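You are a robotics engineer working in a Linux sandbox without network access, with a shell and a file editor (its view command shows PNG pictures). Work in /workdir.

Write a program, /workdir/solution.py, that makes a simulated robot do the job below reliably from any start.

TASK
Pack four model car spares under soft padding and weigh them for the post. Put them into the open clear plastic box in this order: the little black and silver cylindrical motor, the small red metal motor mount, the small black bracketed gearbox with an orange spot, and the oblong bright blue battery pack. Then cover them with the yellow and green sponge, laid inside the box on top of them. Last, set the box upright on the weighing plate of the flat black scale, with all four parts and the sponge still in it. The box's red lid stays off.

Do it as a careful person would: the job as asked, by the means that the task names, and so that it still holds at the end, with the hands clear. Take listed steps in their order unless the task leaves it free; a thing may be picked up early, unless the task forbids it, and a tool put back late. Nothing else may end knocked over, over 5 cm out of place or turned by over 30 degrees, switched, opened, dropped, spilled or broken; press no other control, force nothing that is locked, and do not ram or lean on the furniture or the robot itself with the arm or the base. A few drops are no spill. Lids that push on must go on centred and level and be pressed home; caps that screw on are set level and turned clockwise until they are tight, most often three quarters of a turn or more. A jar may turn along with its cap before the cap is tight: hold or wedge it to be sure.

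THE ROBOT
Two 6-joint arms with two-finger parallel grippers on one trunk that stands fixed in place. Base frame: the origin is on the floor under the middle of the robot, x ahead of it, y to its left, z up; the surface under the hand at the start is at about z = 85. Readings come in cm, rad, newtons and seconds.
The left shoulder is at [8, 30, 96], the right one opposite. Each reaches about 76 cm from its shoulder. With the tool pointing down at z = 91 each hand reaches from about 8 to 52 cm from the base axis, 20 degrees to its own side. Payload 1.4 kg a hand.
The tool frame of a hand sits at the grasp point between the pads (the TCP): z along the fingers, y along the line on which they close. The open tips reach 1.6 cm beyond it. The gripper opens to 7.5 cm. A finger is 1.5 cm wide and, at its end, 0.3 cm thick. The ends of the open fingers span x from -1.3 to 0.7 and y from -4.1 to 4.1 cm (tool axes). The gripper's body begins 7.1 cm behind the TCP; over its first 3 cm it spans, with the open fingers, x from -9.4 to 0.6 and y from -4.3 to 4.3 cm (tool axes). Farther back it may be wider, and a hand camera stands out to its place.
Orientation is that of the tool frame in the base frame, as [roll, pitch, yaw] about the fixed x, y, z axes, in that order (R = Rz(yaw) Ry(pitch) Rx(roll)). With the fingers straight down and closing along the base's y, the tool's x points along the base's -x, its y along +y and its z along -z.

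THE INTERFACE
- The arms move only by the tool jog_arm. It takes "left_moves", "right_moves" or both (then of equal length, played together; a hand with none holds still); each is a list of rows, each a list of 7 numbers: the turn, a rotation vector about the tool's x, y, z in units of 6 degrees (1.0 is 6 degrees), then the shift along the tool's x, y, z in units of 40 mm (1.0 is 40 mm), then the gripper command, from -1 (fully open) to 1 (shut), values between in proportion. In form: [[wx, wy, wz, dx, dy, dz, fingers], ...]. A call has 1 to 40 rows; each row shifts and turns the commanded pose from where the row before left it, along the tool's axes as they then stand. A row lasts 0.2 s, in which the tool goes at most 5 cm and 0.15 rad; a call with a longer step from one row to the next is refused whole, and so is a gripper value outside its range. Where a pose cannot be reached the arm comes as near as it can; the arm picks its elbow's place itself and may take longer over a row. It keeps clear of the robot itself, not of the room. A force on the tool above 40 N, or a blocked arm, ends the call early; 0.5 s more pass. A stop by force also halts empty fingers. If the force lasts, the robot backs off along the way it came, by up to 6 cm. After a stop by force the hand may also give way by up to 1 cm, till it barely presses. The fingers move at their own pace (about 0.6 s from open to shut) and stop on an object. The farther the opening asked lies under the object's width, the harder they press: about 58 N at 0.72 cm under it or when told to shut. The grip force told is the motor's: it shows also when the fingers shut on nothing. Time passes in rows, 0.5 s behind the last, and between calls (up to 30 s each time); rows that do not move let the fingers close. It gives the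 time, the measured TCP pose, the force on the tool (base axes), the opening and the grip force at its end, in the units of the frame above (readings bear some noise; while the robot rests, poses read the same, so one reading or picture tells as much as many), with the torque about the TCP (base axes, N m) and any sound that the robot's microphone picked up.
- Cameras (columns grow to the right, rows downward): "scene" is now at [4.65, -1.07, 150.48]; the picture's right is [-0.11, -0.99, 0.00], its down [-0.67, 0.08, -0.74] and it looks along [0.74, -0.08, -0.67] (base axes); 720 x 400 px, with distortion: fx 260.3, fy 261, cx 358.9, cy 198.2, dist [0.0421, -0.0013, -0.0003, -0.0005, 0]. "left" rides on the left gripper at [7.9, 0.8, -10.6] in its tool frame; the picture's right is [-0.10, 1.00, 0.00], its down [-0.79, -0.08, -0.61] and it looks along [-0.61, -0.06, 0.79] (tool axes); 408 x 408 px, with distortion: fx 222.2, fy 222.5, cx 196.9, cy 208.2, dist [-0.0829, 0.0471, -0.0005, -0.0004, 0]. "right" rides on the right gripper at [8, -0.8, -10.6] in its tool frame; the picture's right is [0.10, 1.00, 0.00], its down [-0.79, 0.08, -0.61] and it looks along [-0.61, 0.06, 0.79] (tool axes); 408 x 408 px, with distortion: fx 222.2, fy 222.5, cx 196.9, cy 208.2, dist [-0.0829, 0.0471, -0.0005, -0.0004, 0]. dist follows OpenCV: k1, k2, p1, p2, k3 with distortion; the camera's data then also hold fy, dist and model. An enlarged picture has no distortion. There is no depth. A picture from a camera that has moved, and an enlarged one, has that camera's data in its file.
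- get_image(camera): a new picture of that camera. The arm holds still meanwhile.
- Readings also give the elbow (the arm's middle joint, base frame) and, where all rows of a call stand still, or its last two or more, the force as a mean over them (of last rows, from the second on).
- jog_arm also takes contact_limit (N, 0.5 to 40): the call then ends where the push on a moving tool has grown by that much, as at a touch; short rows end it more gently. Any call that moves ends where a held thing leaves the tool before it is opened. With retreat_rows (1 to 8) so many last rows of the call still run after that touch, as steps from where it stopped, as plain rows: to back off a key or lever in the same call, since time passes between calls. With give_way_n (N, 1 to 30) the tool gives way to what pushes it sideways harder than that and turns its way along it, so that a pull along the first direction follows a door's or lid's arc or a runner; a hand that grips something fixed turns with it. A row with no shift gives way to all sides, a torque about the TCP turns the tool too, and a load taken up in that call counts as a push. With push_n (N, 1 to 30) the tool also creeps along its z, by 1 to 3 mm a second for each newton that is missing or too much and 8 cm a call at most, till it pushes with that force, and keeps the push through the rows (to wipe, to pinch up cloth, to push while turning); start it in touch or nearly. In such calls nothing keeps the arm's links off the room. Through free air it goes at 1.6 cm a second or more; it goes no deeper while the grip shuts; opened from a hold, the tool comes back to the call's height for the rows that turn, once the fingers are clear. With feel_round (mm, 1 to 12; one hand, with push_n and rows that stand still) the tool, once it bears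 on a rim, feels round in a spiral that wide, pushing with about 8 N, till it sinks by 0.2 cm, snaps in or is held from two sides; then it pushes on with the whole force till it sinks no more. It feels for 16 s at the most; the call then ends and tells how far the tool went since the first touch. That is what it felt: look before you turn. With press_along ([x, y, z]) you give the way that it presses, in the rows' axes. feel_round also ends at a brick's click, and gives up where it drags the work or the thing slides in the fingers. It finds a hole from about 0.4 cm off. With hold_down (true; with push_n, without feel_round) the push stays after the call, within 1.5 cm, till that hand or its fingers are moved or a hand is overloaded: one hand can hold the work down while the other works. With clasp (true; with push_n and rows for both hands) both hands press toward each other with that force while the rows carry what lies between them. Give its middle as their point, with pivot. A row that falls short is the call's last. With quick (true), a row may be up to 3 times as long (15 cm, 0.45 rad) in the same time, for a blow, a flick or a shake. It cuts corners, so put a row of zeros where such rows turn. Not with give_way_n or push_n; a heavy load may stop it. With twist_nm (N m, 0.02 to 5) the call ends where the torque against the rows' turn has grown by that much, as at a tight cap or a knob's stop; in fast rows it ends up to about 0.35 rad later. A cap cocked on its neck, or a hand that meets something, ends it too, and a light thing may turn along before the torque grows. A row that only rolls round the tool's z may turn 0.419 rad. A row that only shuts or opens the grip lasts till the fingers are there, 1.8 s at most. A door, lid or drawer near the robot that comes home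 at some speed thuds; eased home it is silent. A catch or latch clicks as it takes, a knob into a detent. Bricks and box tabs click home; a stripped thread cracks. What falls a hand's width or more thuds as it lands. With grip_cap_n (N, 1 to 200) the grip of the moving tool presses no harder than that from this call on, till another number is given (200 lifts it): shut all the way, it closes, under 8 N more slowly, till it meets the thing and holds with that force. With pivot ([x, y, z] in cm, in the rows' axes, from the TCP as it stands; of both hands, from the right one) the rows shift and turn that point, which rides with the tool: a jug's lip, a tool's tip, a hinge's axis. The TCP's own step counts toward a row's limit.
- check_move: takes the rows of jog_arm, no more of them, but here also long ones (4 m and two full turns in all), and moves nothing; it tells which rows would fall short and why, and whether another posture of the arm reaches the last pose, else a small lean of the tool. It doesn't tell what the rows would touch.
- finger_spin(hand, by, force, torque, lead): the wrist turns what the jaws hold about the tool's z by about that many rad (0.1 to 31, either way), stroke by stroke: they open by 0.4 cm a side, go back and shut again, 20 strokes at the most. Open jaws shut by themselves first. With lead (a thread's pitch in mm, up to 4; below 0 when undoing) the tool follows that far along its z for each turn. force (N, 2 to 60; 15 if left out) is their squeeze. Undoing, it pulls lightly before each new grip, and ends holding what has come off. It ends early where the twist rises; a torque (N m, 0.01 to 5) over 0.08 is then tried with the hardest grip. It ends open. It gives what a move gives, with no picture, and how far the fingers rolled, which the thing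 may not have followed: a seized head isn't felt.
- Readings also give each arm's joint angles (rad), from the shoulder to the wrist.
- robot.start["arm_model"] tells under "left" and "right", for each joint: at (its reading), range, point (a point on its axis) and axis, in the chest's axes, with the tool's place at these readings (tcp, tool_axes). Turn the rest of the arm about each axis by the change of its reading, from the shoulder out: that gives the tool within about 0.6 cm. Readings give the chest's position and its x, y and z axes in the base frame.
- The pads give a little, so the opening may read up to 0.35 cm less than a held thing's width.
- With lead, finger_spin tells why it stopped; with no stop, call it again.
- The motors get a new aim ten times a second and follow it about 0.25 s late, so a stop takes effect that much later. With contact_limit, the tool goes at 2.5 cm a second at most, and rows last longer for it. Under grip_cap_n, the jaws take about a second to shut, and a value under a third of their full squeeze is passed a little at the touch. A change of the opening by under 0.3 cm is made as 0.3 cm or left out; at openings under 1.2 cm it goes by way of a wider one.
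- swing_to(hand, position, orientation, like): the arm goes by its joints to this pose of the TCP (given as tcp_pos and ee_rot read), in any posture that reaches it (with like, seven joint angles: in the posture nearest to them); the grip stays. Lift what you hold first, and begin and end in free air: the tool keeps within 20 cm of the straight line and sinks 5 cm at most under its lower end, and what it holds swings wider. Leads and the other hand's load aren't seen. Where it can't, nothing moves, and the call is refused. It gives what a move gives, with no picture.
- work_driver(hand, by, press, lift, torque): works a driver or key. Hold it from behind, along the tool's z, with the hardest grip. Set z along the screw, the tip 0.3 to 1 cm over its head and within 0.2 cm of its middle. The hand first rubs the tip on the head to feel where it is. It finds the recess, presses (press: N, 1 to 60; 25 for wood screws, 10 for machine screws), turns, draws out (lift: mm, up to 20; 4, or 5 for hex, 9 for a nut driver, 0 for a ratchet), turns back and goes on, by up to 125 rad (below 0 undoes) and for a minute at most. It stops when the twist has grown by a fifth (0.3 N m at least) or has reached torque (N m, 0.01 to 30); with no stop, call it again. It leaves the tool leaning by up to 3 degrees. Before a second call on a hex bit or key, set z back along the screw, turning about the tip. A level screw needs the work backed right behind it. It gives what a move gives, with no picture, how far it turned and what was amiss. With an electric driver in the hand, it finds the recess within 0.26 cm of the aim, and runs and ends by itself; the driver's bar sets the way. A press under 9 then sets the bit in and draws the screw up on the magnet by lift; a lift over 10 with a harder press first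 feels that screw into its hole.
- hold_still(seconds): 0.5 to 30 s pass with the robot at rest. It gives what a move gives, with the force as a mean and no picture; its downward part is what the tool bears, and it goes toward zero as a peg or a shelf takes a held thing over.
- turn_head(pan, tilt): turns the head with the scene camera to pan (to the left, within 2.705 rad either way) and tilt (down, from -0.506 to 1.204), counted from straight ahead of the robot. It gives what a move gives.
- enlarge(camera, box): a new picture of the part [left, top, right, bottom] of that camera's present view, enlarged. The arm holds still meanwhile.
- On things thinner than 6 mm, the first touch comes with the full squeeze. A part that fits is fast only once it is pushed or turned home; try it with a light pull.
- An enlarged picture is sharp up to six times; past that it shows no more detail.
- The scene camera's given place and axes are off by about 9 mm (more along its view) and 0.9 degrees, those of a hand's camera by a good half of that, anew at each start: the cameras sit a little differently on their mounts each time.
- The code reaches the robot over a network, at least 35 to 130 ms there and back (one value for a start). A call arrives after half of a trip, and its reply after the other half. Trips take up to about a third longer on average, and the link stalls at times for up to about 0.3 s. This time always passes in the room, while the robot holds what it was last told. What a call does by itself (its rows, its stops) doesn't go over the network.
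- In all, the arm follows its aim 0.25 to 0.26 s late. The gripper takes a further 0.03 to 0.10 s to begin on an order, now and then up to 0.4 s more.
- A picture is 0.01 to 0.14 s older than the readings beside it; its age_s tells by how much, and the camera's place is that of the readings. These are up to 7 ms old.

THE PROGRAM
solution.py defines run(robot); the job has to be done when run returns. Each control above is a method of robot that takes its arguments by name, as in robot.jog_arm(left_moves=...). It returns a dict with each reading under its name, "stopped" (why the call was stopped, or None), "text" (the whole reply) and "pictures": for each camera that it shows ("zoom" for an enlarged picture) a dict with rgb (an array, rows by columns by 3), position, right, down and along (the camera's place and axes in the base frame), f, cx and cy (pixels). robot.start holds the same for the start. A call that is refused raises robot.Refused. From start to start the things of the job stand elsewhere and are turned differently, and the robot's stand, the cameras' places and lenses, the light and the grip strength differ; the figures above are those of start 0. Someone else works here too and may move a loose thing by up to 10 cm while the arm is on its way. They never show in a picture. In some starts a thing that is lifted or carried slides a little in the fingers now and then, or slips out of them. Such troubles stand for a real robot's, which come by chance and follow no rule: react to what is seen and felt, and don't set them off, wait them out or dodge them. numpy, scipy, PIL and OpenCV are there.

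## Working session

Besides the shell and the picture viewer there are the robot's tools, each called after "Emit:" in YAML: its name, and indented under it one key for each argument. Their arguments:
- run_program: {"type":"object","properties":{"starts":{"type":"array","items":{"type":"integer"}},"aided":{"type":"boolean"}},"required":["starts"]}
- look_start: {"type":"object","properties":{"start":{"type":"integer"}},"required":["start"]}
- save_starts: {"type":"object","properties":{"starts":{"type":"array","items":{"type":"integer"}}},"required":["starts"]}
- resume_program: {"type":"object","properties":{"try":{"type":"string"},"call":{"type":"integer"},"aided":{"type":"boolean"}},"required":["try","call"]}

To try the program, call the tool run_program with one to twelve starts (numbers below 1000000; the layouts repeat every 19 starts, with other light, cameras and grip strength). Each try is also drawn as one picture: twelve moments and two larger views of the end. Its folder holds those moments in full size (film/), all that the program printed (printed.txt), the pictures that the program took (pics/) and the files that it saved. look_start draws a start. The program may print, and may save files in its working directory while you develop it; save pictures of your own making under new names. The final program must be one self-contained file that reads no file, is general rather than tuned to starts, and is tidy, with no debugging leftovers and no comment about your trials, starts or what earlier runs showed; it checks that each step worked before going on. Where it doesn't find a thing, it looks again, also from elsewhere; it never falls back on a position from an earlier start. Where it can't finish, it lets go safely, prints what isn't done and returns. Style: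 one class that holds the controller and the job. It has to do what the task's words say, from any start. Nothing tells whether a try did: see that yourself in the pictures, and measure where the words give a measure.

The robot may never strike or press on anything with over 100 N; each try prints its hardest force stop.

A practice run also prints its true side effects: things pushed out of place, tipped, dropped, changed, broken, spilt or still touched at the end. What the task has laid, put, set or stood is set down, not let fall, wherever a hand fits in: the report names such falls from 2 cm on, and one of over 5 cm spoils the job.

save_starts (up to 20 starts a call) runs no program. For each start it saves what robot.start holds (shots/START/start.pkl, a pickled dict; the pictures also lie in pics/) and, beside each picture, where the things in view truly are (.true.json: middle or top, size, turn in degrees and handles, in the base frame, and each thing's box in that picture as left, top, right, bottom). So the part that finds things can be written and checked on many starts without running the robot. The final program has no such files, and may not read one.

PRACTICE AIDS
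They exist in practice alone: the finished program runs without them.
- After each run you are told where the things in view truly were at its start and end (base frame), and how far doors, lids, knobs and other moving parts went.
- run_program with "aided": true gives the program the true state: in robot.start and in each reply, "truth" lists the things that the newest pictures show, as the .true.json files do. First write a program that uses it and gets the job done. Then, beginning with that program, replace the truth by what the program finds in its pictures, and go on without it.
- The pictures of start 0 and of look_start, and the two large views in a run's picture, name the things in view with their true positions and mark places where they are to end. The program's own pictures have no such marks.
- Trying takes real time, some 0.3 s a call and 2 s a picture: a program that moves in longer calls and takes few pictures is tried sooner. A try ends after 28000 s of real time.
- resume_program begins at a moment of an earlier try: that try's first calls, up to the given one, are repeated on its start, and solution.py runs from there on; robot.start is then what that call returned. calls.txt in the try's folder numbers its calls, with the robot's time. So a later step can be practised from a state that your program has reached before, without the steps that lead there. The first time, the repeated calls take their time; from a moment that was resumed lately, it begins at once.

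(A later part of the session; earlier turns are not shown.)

View /tmp/a.png

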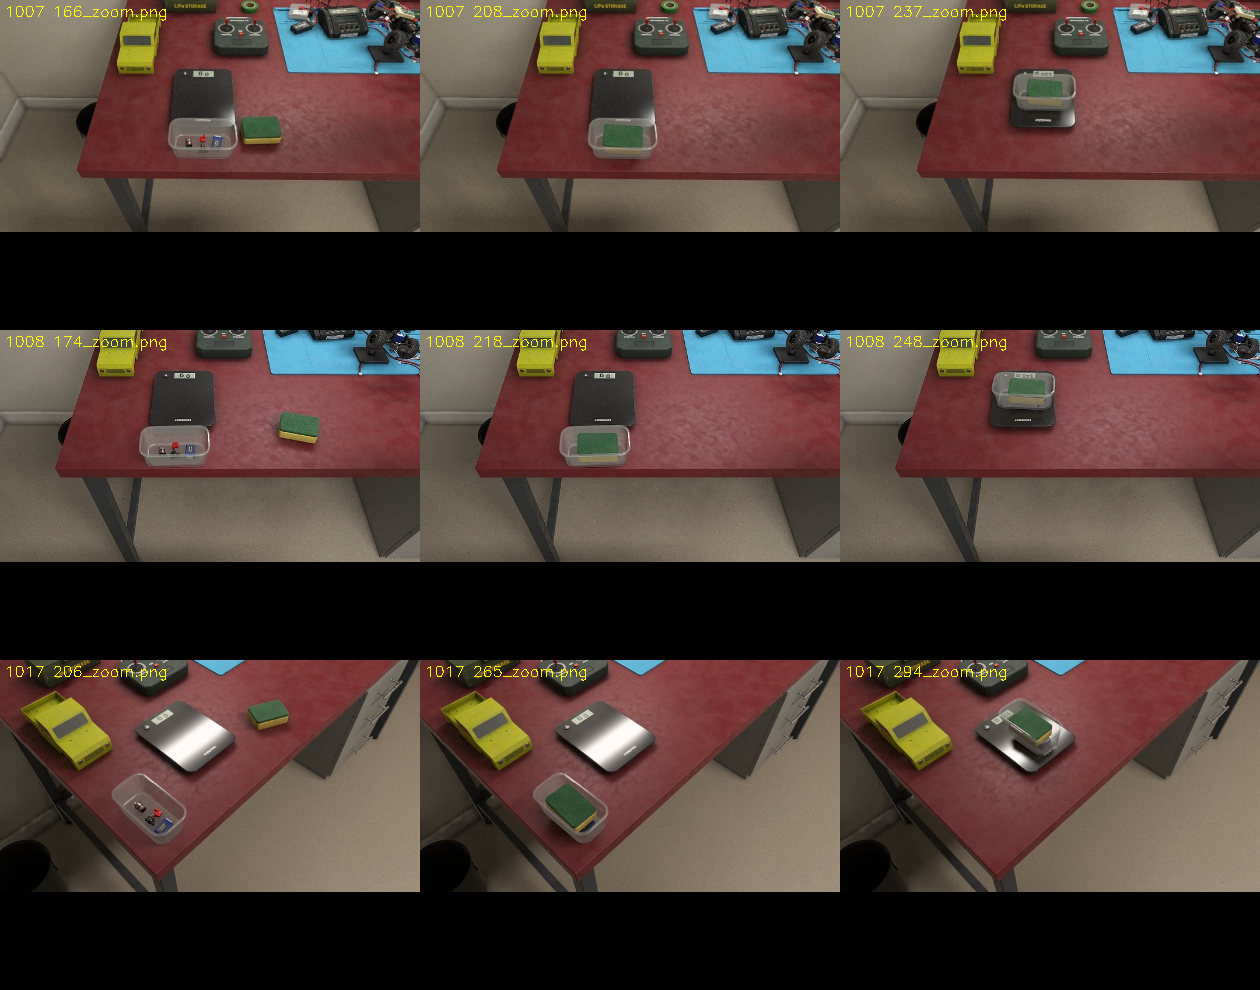

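Emit:
run_program:
  starts: [1019,1020,1021,1022,1023,1024,1025,1036,1040,1046,1052,1059]
  aided: false

```text
start 1019: the program ran to its end; ended at 336 s after 194 calls; force stops 0; side effects: none; picture: runs/034_start1019/film.png
truly, at the start (base frame, cm): brushless motor middle [48.3, 22.8, 85.8], turned -52.0 degrees; food box middle [45.0, -5.0, 88.0], turned -90.0 degrees; motor mount middle [42.4, 15.9, 85.5], turned -90.0 degrees; small bracketed gearbox middle [56.0, 21.8, 85.6], turned -77.0 degrees; small battery pack middle [42.8, 22.3, 85.5], turned -126.0 degrees; sponge middle [50.9, -28.2, 86.6]; scale pan top [59.2, -5.0, 86.8], turned 90.0 degrees; scale middle [61.0, -5.0, 85.9], turned 90.0 degrees; scale tare button middle [69.6, 0.5, 86.9], slid to -0.0 (shut 0.0, open 0.2); front right wheel middle [73.1, -58.0, 96.6], turned to -0.0 degrees (shut 0.0, open 360.0); light kit lead middle [74.3, -58.5, 85.9], turned -90.0 degrees
truly, at the end (base frame, cm): brushless motor middle [59.5, -1.8, 88.0], turned -81.0 degrees; food box middle [59.2, -5.1, 89.8], turned -90.0 degrees; motor mount middle [61.0, -4.9, 87.7], turned -89.0 degrees; small bracketed gearbox middle [58.3, -5.1, 87.8], turned -91.0 degrees; small battery pack middle [59.3, -8.4, 87.7], turned 177.0 degrees; sponge middle [59.2, -5.2, 90.1]; scale pan top [59.2, -5.0, 86.8], turned 90.0 degrees
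truly, parts that move: scale tare button slides from 0 (shut) to 2 (open) mm: -0 at the start, -0 to -0 on the way, -0 at the end; front right wheel turns from 0 (shut) to 360 (open) degrees: -0 at the start, -0 to -0 on the way, -0 at the end; throttle stick turns from 0 (shut) to 25 (open) degrees: 0 at the start, 0 to 0 on the way, 0 at the end; battery strap turns from 0 (shut) to 180 (open) degrees: 180 at the start, 180 to 180 on the way, 180 at the end; front left wheel turns from 0 (shut) to 360 (open) degrees: -0 at the start, -0 to -0 on the way, -0 at the end; rear right wheel turns from 0 (shut) to 360 (open) degrees: -0 at the start, -0 to -0 on the way, -0 at the end; charger mode key slides from 0 (shut) to 1 (open) mm: -0 at the start, -0 to -0 on the way, -0 at the end; steering tie rod turns from 0 (shut) to 30 (open) degrees: -0 at the start, -0 to -0 on the way, -0 at the end

start 1020: the program ran to its end; ended at 347 s after 204 calls; force stops 0; side effects: none; picture: runs/034_start1020/film.png
truly, at the start (base frame, cm): brushless motor middle [44.8, 23.9, 85.8], turned -103.0 degrees; food box middle [42.7, -10.8, 88.0], turned -93.0 degrees; motor mount middle [58.1, 19.7, 85.5], turned 138.0 degrees; small bracketed gearbox middle [65.7, 20.3, 85.6], turned 31.0 degrees; small battery pack middle [49.3, 14.3, 85.5], turned -32.0 degrees; sponge middle [46.6, -26.8, 86.6]; scale pan top [59.2, -5.0, 86.8], turned 90.0 degrees; scale middle [61.0, -5.0, 85.9], turned 90.0 degrees; scale tare button middle [69.6, 0.5, 86.9], slid to -0.0 (shut 0.0, open 0.2); front right wheel middle [73.1, -58.0, 96.6], turned to -0.0 degrees (shut 0.0, open 360.0); light kit lead middle [74.3, -58.5, 85.9], turned -90.0 degrees
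truly, at the end (base frame, cm): brushless motor middle [59.3, -2.4, 88.0], turned -93.0 degrees; food box middle [59.1, -5.6, 89.8], turned -91.0 degrees; small bracketed gearbox middle [58.5, -6.1, 87.8], turned 83.0 degrees; sponge middle [59.3, -6.5, 90.1]; scale pan top [59.2, -5.0, 86.8], turned 90.0 degrees
truly, parts that move: scale tare button slides from 0 (shut) to 2 (open) mm: -0 at the start, -0 to -0 on the way, -0 at the end; front right wheel turns from 0 (shut) to 360 (open) degrees: -0 at the start, -0 to -0 on the way, -0 at the end; throttle stick turns from 0 (shut) to 25 (open) degrees: 0 at the start, 0 to 0 on the way, 0 at the end; radio power switch slides from 0 (shut) to 10 (open) mm: 0 at the start, 0 to 0 on the way, 0 at the end; front left wheel turns from 0 (shut) to 360 (open) degrees: -0 at the start, -0 to -0 on the way, -0 at the end; battery strap turns from 0 (shut) to 180 (open) degrees: 180 at the start, 180 to 180 on the way, 180 at the end; steering tie rod turns from 0 (shut) to 30 (open) degrees: -0 at the start, -0 to -0 on the way, -0 at the end; steering servo arm turns from 0 (shut) to 30 (open) degrees: 0 at the start, 0 to 0 on the way, 0 at the end

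start 1021: the program ran to its end; ended at 526 s after 271 calls; force stops 0; side effects: none; picture: runs/034_start1021/film.png
truly, at the start (base frame, cm): brushless motor middle [43.3, 12.7, 85.8], turned 22.0 degrees; food box middle [54.7, -9.1, 88.0], turned -53.0 degrees; motor mount middle [53.9, 22.7, 85.5], turned -35.0 degrees; small bracketed gearbox middle [47.1, 8.3, 85.6], turned 28.0 degrees; small battery pack middle [47.7, 16.3, 85.5], turned -166.0 degrees; sponge middle [76.7, -24.9, 86.6]; scale pan top [66.6, 3.0, 86.8], turned 135.0 degrees; pickup body shell middle [69.6, 35.0, 88.8], turned -45.0 degrees; scale tare button middle [70.1, 14.2, 86.9], slid to -0.0 (shut 0.0, open 0.2); scale middle [67.9, 4.2, 85.9], turned 135.0 degrees
truly, at the end (base frame, cm): brushless motor middle [65.0, 0.7, 88.0], turned 135.0 degrees; food box middle [66.9, 2.7, 89.8], turned 46.0 degrees; motor mount middle [66.2, 4.0, 87.7], turned -28.0 degrees; sponge middle [67.5, 3.3, 90.1]; scale pan top [66.6, 3.0, 86.8], turned 135.0 degrees
truly, parts that move: scale tare button slides from 0 (shut) to 2 (open) mm: -0 at the start, -0 to -0 on the way, -0 at the end; throttle stick turns from 0 (shut) to 25 (open) degrees: 0 at the start, 0 to 0 on the way, 0 at the end; radio power switch slides from 0 (shut) to 10 (open) mm: 0 at the start, 0 to 0 on the way, 0 at the end; steering stick turns from 0 (shut) to 25 (open) degrees: -0 at the start, -0 to -0 on the way, -0 at the end; front right wheel turns from 0 (shut) to 360 (open) degrees: -0 at the start, -0 to -0 on the way, -0 at the end; steering tie rod turns from 0 (shut) to 30 (open) degrees: -0 at the start, -0 to -0 on the way, -0 at the end; left steering knuckle turns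 from 0 (shut) to 28 (open) degrees: 0 at the start, 0 to 0 on the way, 0 at the end; front left wheel turns from 0 (shut) to 360 (open) degrees: -0 at the start, -0 to -0 on the way, -0 at the end

start 1022: the program ran to its end; ended at 394 s after 223 calls; force stops 0; side effects: none; picture: runs/034_start1022/film.png
truly, at the start (base frame, cm): brushless motor middle [45.4, 19.0, 85.8], turned -7.0 degrees; food box middle [45.0, -5.0, 88.0], turned -90.0 degrees; motor mount middle [52.9, 7.5, 85.5], turned -45.0 degrees; small bracketed gearbox middle [47.1, 11.4, 85.6], turned 54.0 degrees; small battery pack middle [61.3, 20.5, 85.5], turned -165.0 degrees; sponge middle [56.4, -29.2, 86.6]; scale pan top [59.2, -5.0, 86.8], turned 90.0 degrees; scale middle [61.0, -5.0, 85.9], turned 90.0 degrees; scale tare button middle [69.6, 0.5, 86.9], slid to -0.0 (shut 0.0, open 0.2); front right wheel middle [73.1, -58.0, 96.6], turned to -0.0 degrees (shut 0.0, open 360.0)
truly, at the end (base frame, cm): brushless motor middle [59.5, -1.1, 88.0], turned 99.0 degrees; food box middle [59.1, -4.4, 89.8], turned -90.0 degrees; motor mount middle [61.6, -4.4, 87.7], turned 1.0 degrees; small bracketed gearbox middle [58.3, -4.6, 87.8], turned 88.0 degrees; small battery pack middle [59.6, -8.4, 87.7], turned 166.0 degrees; sponge middle [59.2, -4.9, 90.1]; scale pan top [59.2, -5.0, 86.8], turned 90.0 degrees
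truly, parts that move: scale tare button slides from 0 (shut) to 2 (open) mm: -0 at the start, -0 to -0 on the way, -0 at the end; front right wheel turns from 0 (shut) to 360 (open) degrees: -0 at the start, -0 to -0 on the way, -0 at the end; throttle stick turns from 0 (shut) to 25 (open) degrees: 0 at the start, 0 to 0 on the way, 0 at the end; radio power switch slides from 0 (shut) to 10 (open) mm: 0 at the start, 0 to 0 on the way, 0 at the end; steering stick turns from 0 (shut) to 25 (open) degrees: -0 at the start, -0 to -0 on the way, -0 at the end; battery strap turns from 0 (shut) to 180 (open) degrees: 180 at the start, 180 to 180 on the way, 180 at the end

start 1023: the program ran to its end; ended at 354 s after 201 calls; force stops 0; side effects: none; picture: runs/034_start1023/film.png
truly, at the start (base frame, cm): brushless motor middle [48.8, 12.0, 85.8], turned -67.0 degrees; food box middle [42.5, -10.7, 88.0], turned -81.0 degrees; motor mount middle [53.5, 1.1, 85.5], turned -20.0 degrees; small bracketed gearbox middle [55.3, 9.0, 85.6], turned 105.0 degrees; small battery pack middle [40.0, 10.4, 85.5], turned -92.0 degrees; sponge middle [57.9, -34.0, 86.6]; scale pan top [59.2, -10.0, 86.8], turned 90.0 degrees; scale middle [61.0, -10.0, 85.9], turned 90.0 degrees; scale tare button middle [69.6, -4.5, 86.9], slid to -0.0 (shut 0.0, open 0.2)
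truly, at the end (base frame, cm): brushless motor middle [60.7, -6.3, 88.0], turned -80.0 degrees; food box middle [59.5, -9.5, 89.8], turned -90.0 degrees; motor mount middle [61.4, -9.1, 87.7], turned -80.0 degrees; small bracketed gearbox middle [58.7, -9.7, 87.8], turned 87.0 degrees; sponge middle [59.6, -10.0, 90.1]; scale pan top [59.2, -10.0, 86.8], turned 90.0 degrees
truly, parts that move: scale tare button slides from 0 (shut) to 2 (open) mm: -0 at the start, -0 to -0 on the way, -0 at the end; front right wheel turns from 0 (shut) to 360 (open) degrees: -0 at the start, -0 to -0 on the way, -0 at the end; radio power switch slides from 0 (shut) to 10 (open) mm: 0 at the start, 0 to 0 on the way, 0 at the end; battery strap turns from 0 (shut) to 180 (open) degrees: 180 at the start, 180 to 180 on the way, 180 at the end; steering stick turns from 0 (shut) to 25 (open) degrees: -0 at the start, -0 to -0 on the way, -0 at the end; front left wheel turns from 0 (shut) to 360 (open) degrees: -0 at the start, -0 to -0 on the way, -0 at the end; steering tie rod turns from 0 (shut) to 30 (open) degrees: -0 at the start, -0 to -0 on the way, -0 at the end; left steering knuckle turns from 0 (shut) to 28 (open) degrees: 0 at the start, 0 to 0 on the way, 0 at the end

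start 1024: the program ran to its end; ended at 381 s after 210 calls; force stops 0; side effects: none; picture: runs/034_start1024/film.png
truly, at the start (base frame, cm): brushless motor middle [46.4, 8.4, 85.8], turned -74.0 degrees; food box middle [43.5, -6.7, 88.0], turned 90.0 degrees; motor mount middle [53.2, 6.7, 85.5], turned 178.0 degrees; small bracketed gearbox middle [63.1, 12.4, 85.6], turned 101.0 degrees; small battery pack middle [41.9, 16.9, 85.5], turned -99.0 degrees; sponge middle [52.3, -27.2, 86.6]; scale pan top [59.2, -5.0, 86.8], turned 90.0 degrees; scale middle [61.0, -5.0, 85.9], turned 90.0 degrees; scale tare button middle [69.6, 0.5, 86.9], slid to -0.0 (shut 0.0, open 0.2); front right wheel middle [73.1, -58.0, 96.6], turned to -0.0 degrees (shut 0.0, open 360.0); light kit lead middle [74.3, -58.5, 85.9], turned -90.0 degrees
truly, at the end (base frame, cm): brushless motor middle [59.5, -1.6, 88.0], turned -79.0 degrees; food box middle [59.4, -4.8, 89.8], turned 89.0 degrees; motor mount middle [61.0, -4.8, 87.7], turned -90.0 degrees; small bracketed gearbox middle [58.4, -5.2, 87.8], turned 92.0 degrees; small battery pack middle [59.9, -8.8, 87.7], turned -15.0 degrees; sponge middle [59.5, -5.4, 90.1]; scale pan top [59.2, -5.0, 86.8], turned 90.0 degrees
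truly, parts that move: scale tare button slides from 0 (shut) to 2 (open) mm: -0 at the start, -0 to -0 on the way, -0 at the end; front right wheel turns from 0 (shut) to 360 (open) degrees: -0 at the start, -0 to -0 on the way, -0 at the end; battery strap turns from 0 (shut) to 180 (open) degrees: 180 at the start, 180 to 180 on the way, 180 at the end; front left wheel turns from 0 (shut) to 360 (open) degrees: -0 at the start, -0 to -0 on the way, -0 at the end; steering tie rod turns from 0 (shut) to 30 (open) degrees: -0 at the start, -0 to -0 on the way, -0 at the end; steering servo arm turns from 0 (shut) to 30 (open) degrees: 0 at the start, 0 to 0 on the way, 0 at the end; radio power switch slides from 0 (shut) to 10 (open) mm: 0 at the start, 0 to 0 on the way, 0 at the end; throttle stick turns from 0 (shut) to 25 (open) degrees: 0 at the start, 0 to 0 on the way, 0 at the end

start 1025: the program ran to its end; ended at 329 s after 200 calls; force stops 0; side effects: none; picture: runs/034_start1025/film.png
truly, at the start (base frame, cm): brushless motor middle [44.9, 7.2, 85.8], turned -99.0 degrees; food box middle [45.0, -5.0, 88.0], turned -90.0 degrees; motor mount middle [39.9, 13.1, 85.5], turned -113.0 degrees; small bracketed gearbox middle [55.6, 19.1, 85.6], turned -6.0 degrees; small battery pack middle [64.0, 18.4, 85.5], turned -2.0 degrees; sponge middle [60.9, -21.1, 86.6]; scale pan top [59.2, -5.0, 86.8], turned 90.0 degrees; scale middle [61.0, -5.0, 85.9], turned 90.0 degrees; scale tare button middle [69.6, 0.5, 86.9], slid to -0.0 (shut 0.0, open 0.2); front right wheel middle [73.1, -58.0, 96.6], turned to -0.0 degrees (shut 0.0, open 360.0)
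truly, at the end (base frame, cm): brushless motor middle [60.2, -1.4, 88.0], turned -74.0 degrees; food box middle [59.4, -4.5, 89.8], turned -90.0 degrees; motor mount middle [61.3, -4.6, 87.7], turned -91.0 degrees; small bracketed gearbox middle [58.3, -4.9, 87.8], turned 4.0 degrees; small battery pack middle [59.7, -8.4, 87.7], turned -13.0 degrees; sponge middle [59.4, -5.2, 90.1]; scale pan top [59.2, -5.0, 86.8], turned 90.0 degrees
truly, parts that move: scale tare button slides from 0 (shut) to 2 (open) mm: -0 at the start, -0 to -0 on the way, -0 at the end; front right wheel turns from 0 (shut) to 360 (open) degrees: -0 at the start, -0 to -0 on the way, -0 at the end; battery strap turns from 0 (shut) to 180 (open) degrees: 180 at the start, 180 to 180 on the way, 180 at the end; front left wheel turns from 0 (shut) to 360 (open) degrees: -0 at the start, -0 to -0 on the way, -0 at the end; steering tie rod turns from 0 (shut) to 30 (open) degrees: -0 at the start, -0 to -0 on the way, -0 at the end; left steering knuckle turns from 0 (shut) to 28 (open) degrees: 0 at the start, 0 to 0 on the way, 0 at the end; radio power switch slides from 0 (shut) to 10 (open) mm: 0 at the start, 0 to 0 on the way, 0 at the end; throttle stick turns from 0 (shut) to 25 (open) degrees: 0 at the start, 0 to 0 on the way, 0 at the end

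start 1036: the program ran to its end; ended at 531 s after 282 calls; force stops 0; side effects: none; picture: runs/034_start1036/film.png
truly, at the start (base frame, cm): brushless motor middle [39.8, 10.4, 85.8], turned 44.0 degrees; food box middle [51.7, -6.3, 88.0], turned -48.0 degrees; motor mount middle [59.8, 17.5, 85.5], turned 120.0 degrees; small bracketed gearbox middle [50.7, 7.8, 85.6], turned -45.0 degrees; small battery pack middle [51.6, 23.2, 85.5], turned 117.0 degrees; sponge middle [74.7, -18.0, 86.6]; scale pan top [66.6, 3.0, 86.8], turned 135.0 degrees; pickup body shell middle [69.6, 35.0, 88.8], turned -45.0 degrees; scale tare button middle [70.1, 14.2, 86.9], slid to -0.0 (shut 0.0, open 0.2); scale middle [67.9, 4.2, 85.9], turned 135.0 degrees
truly, at the end (base frame, cm): brushless motor middle [64.2, 5.0, 88.0], turned -7.0 degrees; food box middle [66.7, 3.6, 89.8], turned -31.0 degrees; motor mount middle [67.7, 3.4, 87.7], turned 42.0 degrees; small bracketed gearbox middle [65.5, 1.9, 87.8], turned -141.0 degrees; small battery pack middle [69.9, 0.4, 87.7], turned 121.0 degrees; sponge middle [67.7, 3.3, 90.1]
truly, parts that move: scale tare button slides from 0 (shut) to 2 (open) mm: -0 at the start, -0 to -0 on the way, -0 at the end; throttle stick turns from 0 (shut) to 25 (open) degrees: 0 at the start, 0 to 0 on the way, 0 at the end; radio power switch slides from 0 (shut) to 10 (open) mm: 0 at the start, 0 to 0 on the way, 0 at the end; steering stick turns from 0 (shut) to 25 (open) degrees: -0 at the start, -0 to -0 on the way, -0 at the end; front right wheel turns from 0 (shut) to 360 (open) degrees: -0 at the start, -0 to -0 on the way, -0 at the end

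start 1040: the program ran to its end; ended at 601 s after 302 calls; force stops 0; side effects: none; picture: runs/034_start1040/film.png
truly, at the start (base frame, cm): brushless motor middle [43.3, 12.7, 85.8], turned 22.0 degrees; food box middle [54.7, -9.1, 88.0], turned -53.0 degrees; motor mount middle [53.9, 22.7, 85.5], turned -35.0 degrees; small bracketed gearbox middle [47.1, 8.3, 85.6], turned 28.0 degrees; small battery pack middle [47.7, 16.3, 85.5], turned -166.0 degrees; sponge middle [76.7, -24.9, 86.6]; scale pan top [66.6, 3.0, 86.8], turned 135.0 degrees; pickup body shell middle [69.6, 35.0, 88.8], turned -45.0 degrees; scale tare button middle [70.1, 14.2, 86.9], slid to -0.0 (shut 0.0, open 0.2); scale middle [67.9, 4.2, 85.9], turned 135.0 degrees
truly, at the end (base frame, cm): brushless motor middle [67.1, 6.0, 88.0], turned -4.0 degrees; food box middle [66.4, 2.6, 89.8], turned -95.0 degrees; small bracketed gearbox middle [64.6, 3.1, 87.8], turned -79.0 degrees; small battery pack middle [65.3, -0.6, 87.7], turned 61.0 degrees; sponge middle [66.3, 2.4, 90.1]; scale pan top [66.6, 3.0, 86.8], turned 135.0 degrees
truly, parts that move: scale tare button slides from 0 (shut) to 2 (open) mm: -0 at the start, -0 to -0 on the way, -0 at the end; throttle stick turns from 0 (shut) to 25 (open) degrees: 0 at the start, 0 to 0 on the way, 0 at the end; radio power switch slides from 0 (shut) to 10 (open) mm: 0 at the start, 0 to 0 on the way, 0 at the end; front right wheel turns from 0 (shut) to 360 (open) degrees: -0 at the start, -0 to -0 on the way, -0 at the end; steering tie rod turns from 0 (shut) to 30 (open) degrees: -0 at the start, -0 to -0 on the way, -0 at the end; left steering knuckle turns from 0 (shut) to 28 (open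) degrees: 0 at the start, 0 to 0 on the way, 0 at the end; steering stick turns from 0 (shut) to 25 (open) degrees: -0 at the start, -0 to -0 on the way, -0 at the end

start 1046: the program ran to its end; ended at 354 s after 215 calls; force stops 0; side effects: none; picture: runs/034_start1046/film.png
truly, at the start (base frame, cm): brushless motor middle [49.7, 31.8, 85.8], turned 88.0 degrees; food box middle [51.8, 6.4, 88.0], turned -89.0 degrees; motor mount middle [68.2, 17.6, 85.5], turned 68.0 degrees; small bracketed gearbox middle [62.7, 18.4, 85.6], turned -153.0 degrees; small battery pack middle [58.1, 31.3, 85.5], turned -63.0 degrees; sponge middle [59.7, -24.6, 86.6]; scale pan top [69.2, 5.0, 86.8], turned 90.0 degrees
truly, at the end (base frame, cm): brushless motor middle [69.6, 8.7, 88.0], turned 70.0 degrees; food box middle [69.0, 5.1, 89.8], turned -94.0 degrees; small bracketed gearbox middle [67.6, 5.3, 87.8], turned -87.0 degrees; small battery pack middle [69.0, 1.8, 87.7], turned -12.0 degrees; sponge middle [69.0, 5.8, 90.1]; scale pan top [69.2, 5.0, 86.8], turned 90.0 degrees
truly, parts that move: scale tare button slides from 0 (shut) to 2 (open) mm: -0 at the start, -0 to -0 on the way, -0 at the end; front right wheel turns from 0 (shut) to 360 (open) degrees: -0 at the start, -0 to -0 on the way, -0 at the end; front left wheel turns from 0 (shut) to 360 (open) degrees: -0 at the start, -0 to -0 on the way, -0 at the end; battery strap turns from 0 (shut) to 180 (open) degrees: 180 at the start, 180 to 180 on the way, 180 at the end; steering tie rod turns from 0 (shut) to 30 (open) degrees: -0 at the start, -0 to -0 on the way, -0 at the end; radio power switch slides from 0 (shut) to 10 (open) mm: 0 at the start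, 0 to 0 on the way, 0 at the end; steering stick turns from 0 (shut) to 25 (open) degrees: -0 at the start, -0 to -0 on the way, -0 at the end; throttle stick turns from 0 (shut) to 25 (open) degrees: 0 at the start, 0 to 0 on the way, 0 at the end

start 1052: the program ran to its end; ended at 340 s after 199 calls; force stops 0; side effects: none; picture: runs/034_start1052/film.png
truly, at the start (base frame, cm): brushless motor middle [39.0, 5.5, 85.8], turned 114.0 degrees; food box middle [42.2, -9.9, 88.0], turned -96.0 degrees; motor mount middle [52.6, 3.0, 85.5], turned 70.0 degrees; small bracketed gearbox middle [62.9, 2.8, 85.6], turned 93.0 degrees; small battery pack middle [43.7, 2.3, 85.5], turned -69.0 degrees; sponge middle [45.3, -25.7, 86.6]; scale pan top [59.2, -10.0, 86.8], turned 90.0 degrees; scale middle [61.0, -10.0, 85.9], turned 90.0 degrees
truly, at the end (base frame, cm): brushless motor middle [59.8, -6.0, 88.0], turned 91.0 degrees; food box middle [59.3, -9.4, 89.8], turned -90.0 degrees; motor mount middle [61.0, -9.4, 87.7], turned 89.0 degrees; small bracketed gearbox middle [59.0, -9.5, 87.8], turned 88.0 degrees; small battery pack middle [59.6, -13.4, 87.7], turned -7.0 degrees; sponge middle [59.3, -10.0, 90.1]; scale pan top [59.2, -10.0, 86.8], turned 90.0 degrees
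truly, parts that move: scale tare button slides from 0 (shut) to 2 (open) mm: -0 at the start, -0 to -0 on the way, -0 at the end; throttle stick turns from 0 (shut) to 25 (open) degrees: 0 at the start, 0 to 0 on the way, 0 at the end; front right wheel turns from 0 (shut) to 360 (open) degrees: -0 at the start, -0 to -0 on the way, -0 at the end; battery strap turns from 0 (shut) to 180 (open) degrees: 180 at the start, 180 to 180 on the way, 180 at the end; front left wheel turns from 0 (shut) to 360 (open) degrees: -0 at the start, -0 to -0 on the way, -0 at the end; radio power switch slides from 0 (shut) to 10 (open) mm: 0 at the start, 0 to 0 on the way, 0 at the end; steering tie rod turns from 0 (shut) to 30 (open) degrees: -0 at the start, -0 to -0 on the way, -0 at the end; left steering knuckle turns from 0 (shut) to 28 (open) degrees: 0 at the start, 0 to 0 on the way, 0 at the end

start 1059: the program ran to its end; ended at 573 s after 280 calls; force stops 0; side effects: none; picture: runs/034_start1059/film.png
truly, at the start (base frame, cm): brushless motor middle [43.3, 12.7, 85.8], turned 22.0 degrees; food box middle [54.7, -9.1, 88.0], turned -53.0 degrees; motor mount middle [53.9, 22.7, 85.5], turned -35.0 degrees; small bracketed gearbox middle [47.1, 8.3, 85.6], turned 28.0 degrees; small battery pack middle [47.7, 16.3, 85.5], turned -166.0 degrees; sponge middle [76.7, -24.9, 86.6]; scale pan top [66.6, 3.0, 86.8], turned 135.0 degrees; pickup body shell middle [69.6, 35.0, 88.8], turned -45.0 degrees; scale middle [67.9, 4.2, 85.9], turned 135.0 degrees
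truly, at the end (base frame, cm): brushless motor middle [66.7, 5.6, 88.0], turned -10.0 degrees; food box middle [66.1, 2.6, 89.8], turned -101.0 degrees; small bracketed gearbox middle [64.4, 3.1, 87.8], turned -84.0 degrees; small battery pack middle [64.7, -0.7, 87.7], turned 50.0 degrees; sponge middle [65.8, 1.8, 90.1]
truly, parts that move: scale tare button slides from 0 (shut) to 2 (open) mm: -0 at the start, -0 to -0 on the way, -0 at the end; throttle stick turns from 0 (shut) to 25 (open) degrees: 0 at the start, 0 to 0 on the way, 0 at the end; radio power switch slides from 0 (shut) to 10 (open) mm: 0 at the start, 0 to 0 on the way, 0 at the end; front right wheel turns from 0 (shut) to 360 (open) degrees: -0 at the start, -0 to -0 on the way, -0 at the end; steering tie rod turns from 0 (shut) to 30 (open) degrees: -0 at the start, -0 to -0 on the way, -0 at the end; left steering knuckle turns from 0 (shut) to 28 (open) degrees: 0 at the start, 0 to 0 on the way, 0 at the end; steering stick turns from 0 (shut) to 25 (open) degrees: -0 at the start, -0 to -0 on the way, -0 at the end; front left wheel turns from 0 (shut) to 360 (open) degrees: -0 at the start, -0 to -0 on the way, -0 at the end
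```

```bash
cd /workdir/dev; for d in ../runs/034_*; do echo $d $(cat $d/printed.txt | tr '\n' '|'); done
cat > endpics.py <<'E'
"""montage: for each run, the last three head views of the work area (unaided runs), cropped round the box."""
import sys,glob,json,os,cv2,numpy as np
rows=[]
for run in sys.argv[1:]:
    d=glob.glob(f'/workdir/runs/*{run}')[-1]
    fs=sorted(glob.glob(d+'/pics/*.png'))
    z=[f for f in fs if 'zoom' in f]
    n=[int(os.path.basename(f)[:3]) for f in z]
    pairs=[z[i] for i in range(len(z)-1) if n[i+1]==n[i]+1 and n[i]>45]
    pairs2=[z[i+1] for i in range(len(z)-1) if n[i+1]==n[i]+1 and n[i]>45]
    sel=pairs2[-3:]+pairs[-1:]
    ims=[]
    for f in sel:
        im=cv2.imread(f); s=min(320/im.shape[1],180/im.shape[0]); im=cv2.resize(im,None,fx=s,fy=s,interpolation=cv2.INTER_AREA)
        c=np.zeros((180,320,3),np.uint8); c[:im.shape[0],:im.shape[1]]=im[:180,:320]
        cv2.putText(c,run+' '+os.path.basename(f),(4,14),0,0.45,(0,255,255),1); ims.append(c)
    rows.append(np.hstack(ims))
cv2.imwrite('/tmp/a.png',np.vstack(rows))
E
python3 endpics.py 1020 1021 1023 1040 1046 1059
```

```text
../runs/034_start1019
../runs/034_start1020
../runs/034_start1021
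../runs/034_start1022
../runs/034_start1023
../runs/034_start1024
../runs/034_start1025
../runs/034_start1036
../runs/034_start1040
../runs/034_start1046
../runs/034_start1052
../runs/034_start1059
```

View /tmp/a.png

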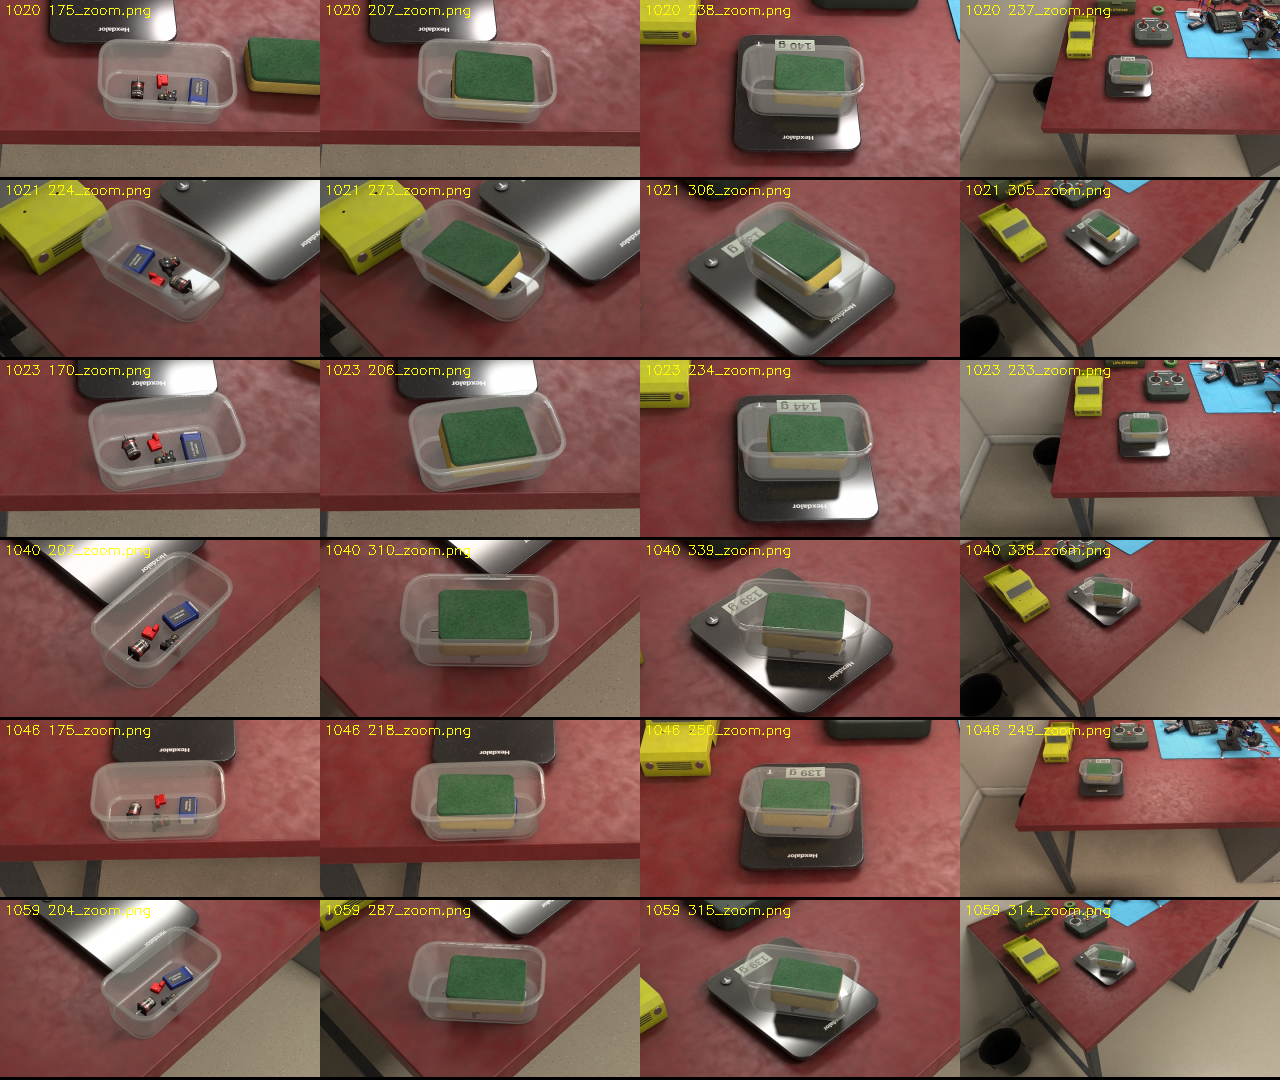

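```bash
cd /workdir; sed -n 645,880p solution.py
```

```text
# -------------------------------------------------------------------------------------- planning

SLOTS = {"motor": (-3.4, 0.5), "mount": (-0.2, 2.1), "gearbox": (-0.1, -0.8), "battery": (3.5, 0.2)}
HALF_SLOT = {"motor": (1.0, 1.7), "mount": (1.0, 1.1), "gearbox": (1.4, 1.3), "battery": (1.4, 1.9)}
PICK_RISE = {"sponge": 7.8, "box": 4.0, **dict.fromkeys(PARTS, 7.8)}
PLACE_RISE = {"sponge": 5.5, "box": 1.8, **dict.fromkeys(PARTS, 7.4)}
NO_LOAD = np.zeros((0, 3))
SPONGE_BITE, SPONGE_LEVEL, WALL_BITE, SLACK = 1.6, 2.9, 2.4, 0.6
LIFT_RISE, DRAG_RISE, TRAVEL_Z, CLUTTER_HEIGHT, SLIP_MARGIN = 4.0, 3.5, 97.5, 10.0, 9.0
TIGHT_COST, WORST_COST = {"motor": 2.0, "mount": 3.8, "gearbox": 3.8, "battery": 5.0, "sponge": 5.5}, 14.0


def combinations(*choices):
    """Every combination of the choices, as one flat array for each choice."""
    return (values.ravel() for values in np.meshgrid(*choices, indexing="ij"))


def beside(local, length, width, corner):
    """The signed distance of points from a rounded rectangle about the origin."""
    excess = np.abs(local[..., :2]) - [length / 2 - corner, width / 2 - corner]
    return np.linalg.norm(np.maximum(excess, 0), axis=-1) + np.minimum(excess.max(-1), 0) - corner


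def look_up(clutter, layer, points):
    """The values of one layer of the clutter map under these points."""
    cells = np.moveaxis((points[..., 1::-1] - clutter.origin[::-1]) * clutter.per_cm, -1, 0)
    return map_coordinates(getattr(clutter, layer), cells, order=0, mode="nearest")


def distance(name, thing, points):
    """How far points are from a thing; the box counts as its walls."""
    if name == "clutter":
        aside, above = look_up(thing, "gaps", points), points[..., 2] - TABLE - CLUTTER_HEIGHT
    else:
        local, (length, width, height) = to_local(thing, points), SHAPES[name].size
        aside, above = beside(local, length, width, RIM_CORNER if name == "box" else 0.3), local[..., 2] - height
        if name == "box":
            depth = np.clip(-above, 0, height)
            aside = np.abs(aside + WALL_THICKNESS / 2 + WALL_SLOPE * depth) - WALL_THICKNESS / 2 * (1 - depth / height)
    return np.hypot(np.maximum(aside, 0), np.maximum(above, 0)) + np.minimum(np.maximum(aside, above), 0)


def crowding(poses, opening, load, things, caution):
    """A cost for how near the hand and its load come to the table and the things at these poses."""
    fingers = finger_edges(opening, np.linspace(1.6, -6.5, 16)).reshape(-1, 3)
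    points = tool_points(poses, np.vstack([BODY, fingers, load]))
    cost = np.maximum(1 - (points[:, :len(BODY), 2].min(1) - TABLE) / 1.2, 0) ** 2 * 3
    for name, thing in things.items():
        if name == "clutter" or np.linalg.norm(thing.at - poses[:, :3], axis=1).min() < 30:
            wanted, weight = {"box": (0.7, 1), "scale": (0.8, 1), "clutter": (1.2, 1)}.get(name, (0.5, 0.45))
            cost += weight * np.maximum(1 - distance(name, thing, points).min(1) / wanted / caution, 0) ** 2
    return 4 * cost


def cheapest(hand, poses, costs, opening, load, things, rise, start=None):
    """The best of these poses to go down to, or to slide to from a start, counting reach and room; or None."""
    room = np.minimum(joint_room(hand, poses), joint_room(hand, backed(poses, rise)))
    costs = np.where(room > 0.02, costs + 10 * np.maximum(0.1 - room, 0), np.inf)
    order, best = np.argsort(costs), Record(cost=WORST_COST, pose=None)
    for first in range(0, len(order), 200):
        batch = order[first:first + 200]
        batch = batch[costs[batch] < best.cost]
        if not len(batch):
            break
        if start is None:
            ways = [crowding(backed(poses[batch], part * rise), opening, load, things, 1) for part in (0, 0.6)]
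        else:
            ways = [2 * crowding(start + part * (poses[batch] - start), opening, load, things, 2.5)
                    for part in np.linspace(0.2, 1, 5)]
        totals = costs[batch] + np.max(ways, axis=0)
        if totals.min() < best.cost:
            best = Record(cost=totals.min(), pose=poses[batch[totals.argmin()]])
    return None if best.pose is None else best


def poses_at(spots, angles, anchor, lowest):
    """Poses with these angles that put a tool point over the spots, and the lowest of some others level with them."""
    axes = tool_axes(np.c_[spots, angles])
    return np.c_[spots[:, :2] - (axes @ anchor)[:, :2], spots[:, 2] - (axes[:, 2] @ lowest.T).min(1), angles]


def fingertips(opening):
    return finger_edges(opening, np.array([1.0, 1.6])).reshape(-1, 3)


def grasps(name, thing, tilt):
    """Ways to take hold of a thing at this tilt, as sets of poses with their costs, width and opening."""
    origin = Record(at=np.zeros(3), yaw=0.0)
    if name == "box":
        length, width, height = SHAPES[name].size
        walls = [*product((0, 180), [length / 2], [0]), *product((90, 270), [width / 2], (0, -2.5, 2.5, -5, 5))]
        for (side, out, along), flip in product(walls, (-90, 90)):
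            spot = np.array([[out - WALL_THICKNESS / 2 - WALL_SLOPE, along, height - WALL_BITE]])
            axes = turn([0, WALL_SLOPE, 0]) @ tool_axes(np.array([0, 0, 0, rad(flip), tilt, 0]))
            anchor = FINGERTIP - [0.3, 0, 1.0]
            pose = poses_at(spot, tool_pose(UP, axes)[None, 3:], anchor, fingertips(0))
            yield Record(poses=carried(pose, origin, changed(thing, yaw=thing.yaw + rad(side))),
                         costs=np.array([0.15 * along ** 2]), width=WALL_THICKNESS, opening=2.4)
        return
    sponge = name == "sponge"
    for (direction, width, cost), along in product(SHAPES[name].grips, (0, -1.5, 1.5) if sponge else (0,)):
        flip, askew, lean = combinations((0, 180), (0,) if sponge else (0, -12, 12, -24, 24), (0, -6, 6))
        opening = min(width + 2.2, FULL_OPENING)
        level = SHAPES[name].size[2] - SPONGE_BITE - 0.04 * np.abs(lean) if sponge else np.full(len(lean), 0.15)
        spots = np.c_[np.full(len(lean), along), 0 * lean, level]
        angles = np.c_[rad(direction + 90 + flip + askew), np.full(len(flip), tilt), rad(lean)]
        yield Record(poses=carried(poses_at(spots, angles, FINGERTIP, fingertips(opening)), origin, thing),
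                     costs=cost + 0.5 * abs(along) + (askew / 15) ** 2 + np.abs(lean) / 3, width=width, opening=opening)


def load_of(name, thing, pose, width):
    """What the hand holds after it has gripped the thing at this pose."""
    if name == "box":
        rings = SHAPES[name].pieces[0].reshape(2, -1, 3)
        ends, starts = rings[:, 4::5], np.roll(rings[:, ::5], -1, axis=1)
        points = np.vstack([rings[:, 2::5], *np.linspace(ends, starts, 7)]).reshape(-1, 3)
    else:
        points = np.array(list(product(np.linspace(-0.5, 0.5, 5), (-0.5, 0, 0.5), (0, 1)))) * SHAPES[name].size
    corners = (to_world(thing, points) - pose[:3]) @ tool_axes(pose)
    if name != "box":
        corners[:, 1] -= corners[:, 1].mean()
    return Record(name=name, corners=corners, width=width, yaw=thing.yaw - pose[3], slant=pose[4:], source=pose)


def release_opening(load):
    """The opening that just frees the load."""
    return 2.0 if load.name == "box" else load.width + (0.2 if load.name == "sponge" else SLACK)


def slot(name, packed):
    """The free place in the box that is nearest to the part's own, and that the sponge can cover with the others."""
    spots = np.c_[tuple(combinations(np.arange(-3.9, 4, 0.1), np.arange(-1.2, 3.3 - HALF_SLOT[name][1], 0.1)))]
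    costs = np.linalg.norm(spots - SLOTS[name], axis=1)
    for key, part in packed.items():
        apart = np.abs(spots - part.at[:2])
        overlap = (np.add(HALF_SLOT[name], HALF_SLOT[key]) - apart).min(1)
        costs += 8 * np.maximum(overlap, 0) + 4 * np.maximum(apart[:, 0] - 7.0, 0)
    return spots[costs.argmin()]


def set_down(hand, load, things, packed):
    """The best pose for setting the load down where it belongs, or None. Packed parts are in the box's frame."""
    name, base = load.name, things["scale" if load.name == "box" else "box"]
    others = {key: thing for key, thing in things.items() if key != name}
    if name == "box":
        u, v, yaw, tilt, lean = combinations(*[np.arange(-1.5, 1.6, 0.5)] * 2, np.arange(0, 360, 10), (0,), (0,))
        spots = np.c_[u + PLATE_OFFSET, v, np.full(len(u), SHAPES["scale"].size[2])]
        spin = wrap(base.yaw + rad(yaw) - things["box"].yaw)
        costs = u ** 2 + v ** 2 + np.abs(spin) + 0.5 * np.abs(np.sin(2 * rad(yaw)))
        del others["scale"]
    elif name == "sponge":
        ends = np.array([to_world(part, piece)[:, 0] for key, part in packed.items()
                         for piece in [prism(SHAPES[key].size[0] / 2, SHAPES[key].size[1] / 2, 0)]])
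        u, yaw, tilt, lean = combinations((0, -0.5, 0.5), (0, 180), (0, -5, 5, -10, 10), (0, -5, 5))
        spots = np.c_[u + np.clip((ends.min() + ends.max()) / 2, -2, 2), 0 * u, np.full(len(u), SPONGE_LEVEL)]
        costs = 2 * np.abs(u) + (tilt / 7) ** 2 + (lean / 5) ** 2
    else:
        u, v, yaw, tilt, lean = combinations(*[np.arange(-1.6, 1.7, 0.4)] * 2, np.arange(0, 360, 10),
                                             (0, -8, 8, -16, 16, -24), (0, -6, 6, -12, 12))
        spots = np.c_[u, v, 0 * u] + [*slot(name, packed), BOX_FLOOR + 0.15]
        costs = u ** 2 + v ** 2 + (tilt / 22) ** 2 + (lean / 15) ** 2
        yaw = yaw + np.degrees(load.yaw)
    angles = np.c_[base.yaw + rad(yaw) - load.yaw, load.slant + rad(np.c_[tilt, lean])]
    ahead = np.abs(wrap(angles[:, 0] - bearing(hand, base.at))) < ROLL_LIMIT
    opening = release_opening(load)
    poses = poses_at(to_world(base, spots[ahead]), angles[ahead], load.corners.mean(0),
                     np.vstack([load.corners, fingertips(opening)]))
    if name in PARTS:  # beside the other parts, with its whole underside; on top of them only as a last resort
        neighbours = {key: placed(base, part) for key, part in packed.items()}
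        beneath = np.vstack([load.corners, 2 * load.corners[::2] - load.corners[1::2]])
        best = cheapest(hand, poses, costs[ahead], opening, beneath, {**others, **neighbours}, PLACE_RISE[name])
        if best:
            return best
        costs += 10
    return cheapest(hand, poses, costs[ahead], opening, load.corners, others, PLACE_RISE[name])


def overhang(things, points, margin):
    """A cost for how far each set of points comes within this margin of the table's edge."""
    return np.maximum(margin - look_up(things["clutter"], "margins", points).min(-1), 0) ** 2


def lift_off(hand, load, things):
    """The pose to lift a load to: low, and so far from the table's edge that it stays on the table if it slips."""
    if load.name != "box":
        x, y = combinations(*[np.arange(-8, 8.1, 1.0)] * 2)
        poses = load.source + np.c_[x, y, np.full(len(x), LIFT_RISE), np.zeros((len(x), 3))]
        costs = np.hypot(x, y) / 4 + overhang(things, poses[:, None, :3], SLIP_MARGIN) / 8
        others = {key: thing for key, thing in things.items() if key != load.name}
        best = cheapest(hand, poses, costs, load.width, load.corners, others, 0, backed(load.source, 1.0))
        if best:
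            return best.pose
    return backed(load.source, PICK_RISE[load.name])


def set_nearer(yaw, hand, load, things, packed):
    """The best pose for standing the box on the table at about this yaw, well within reach; or None."""
    x, y, spin = combinations(np.arange(34, 58, 1.5), np.arange(-18, 19, 1.5), rad([0, -10, 10]))
    spots, others = np.c_[x, y, np.full(len(x), TABLE)], {key: things[key] for key in things if key != "box"}
    angles = np.c_[yaw + spin - load.yaw, np.tile(load.slant, (len(x), 1))]
    poses = poses_at(spots, angles, load.corners.mean(0), load.corners)
    costs = np.hypot(x - 40, y) / 3 + np.abs(spin) + 2 * overhang(things, tool_points(poses, load.corners), 2.0)
    for part in set(PARTS) & set(things):
        local = Rotation.from_rotvec(np.outer(yaw + spin, -UP)).apply(things[part].at - spots)
        costs += np.maximum(4.5 - beside(local, *SHAPES["box"].size[:2], RIM_CORNER), 0) ** 2
    return cheapest(hand, poses, costs, release_opening(load), load.corners, others, PICK_RISE["box"])


def grasp_options(hands, name, things, packed):
    """The good ways of gripping a thing where it lies, best first."""
    others = {key: thing for key, thing in things.items() if key != name}
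    if "sponge" in packed:
        others["sponge"] = placed(things["box"], packed["sponge"])
    options = []
    for hand, tilt in product(hands, rad(np.arange(-30, 61, 5))):
        for grasp in grasps(name, things[name], tilt):
            pick = cheapest(hand, grasp.poses, grasp.costs + 3 * (tilt - rad(25)) ** 2, grasp.opening, NO_LOAD,
                            others, PICK_RISE[name])
            if pick:
                options.append(changed(pick, hand=hand, width=grasp.width, opening=grasp.opening))
    return sorted(options, key=lambda option: option.cost)


def plan_transfer(hands, name, things, packed, destination=set_down):
    """The best hand and grasp for taking a thing to its place, or None."""
    best, tried = None, 0
    for option in grasp_options(hands, name, things, packed):
        if best and (option.cost > best.cost or name in PARTS and tried > 5):
            break
        place = destination(option.hand, load_of(name, things[name], option.pose, option.width), things, packed)
        tried += 1
        if place and (best is None or option.cost + place.cost < best.cost):
            best = changed(option, cost=option.cost + place.cost, place=place)
    return best
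```

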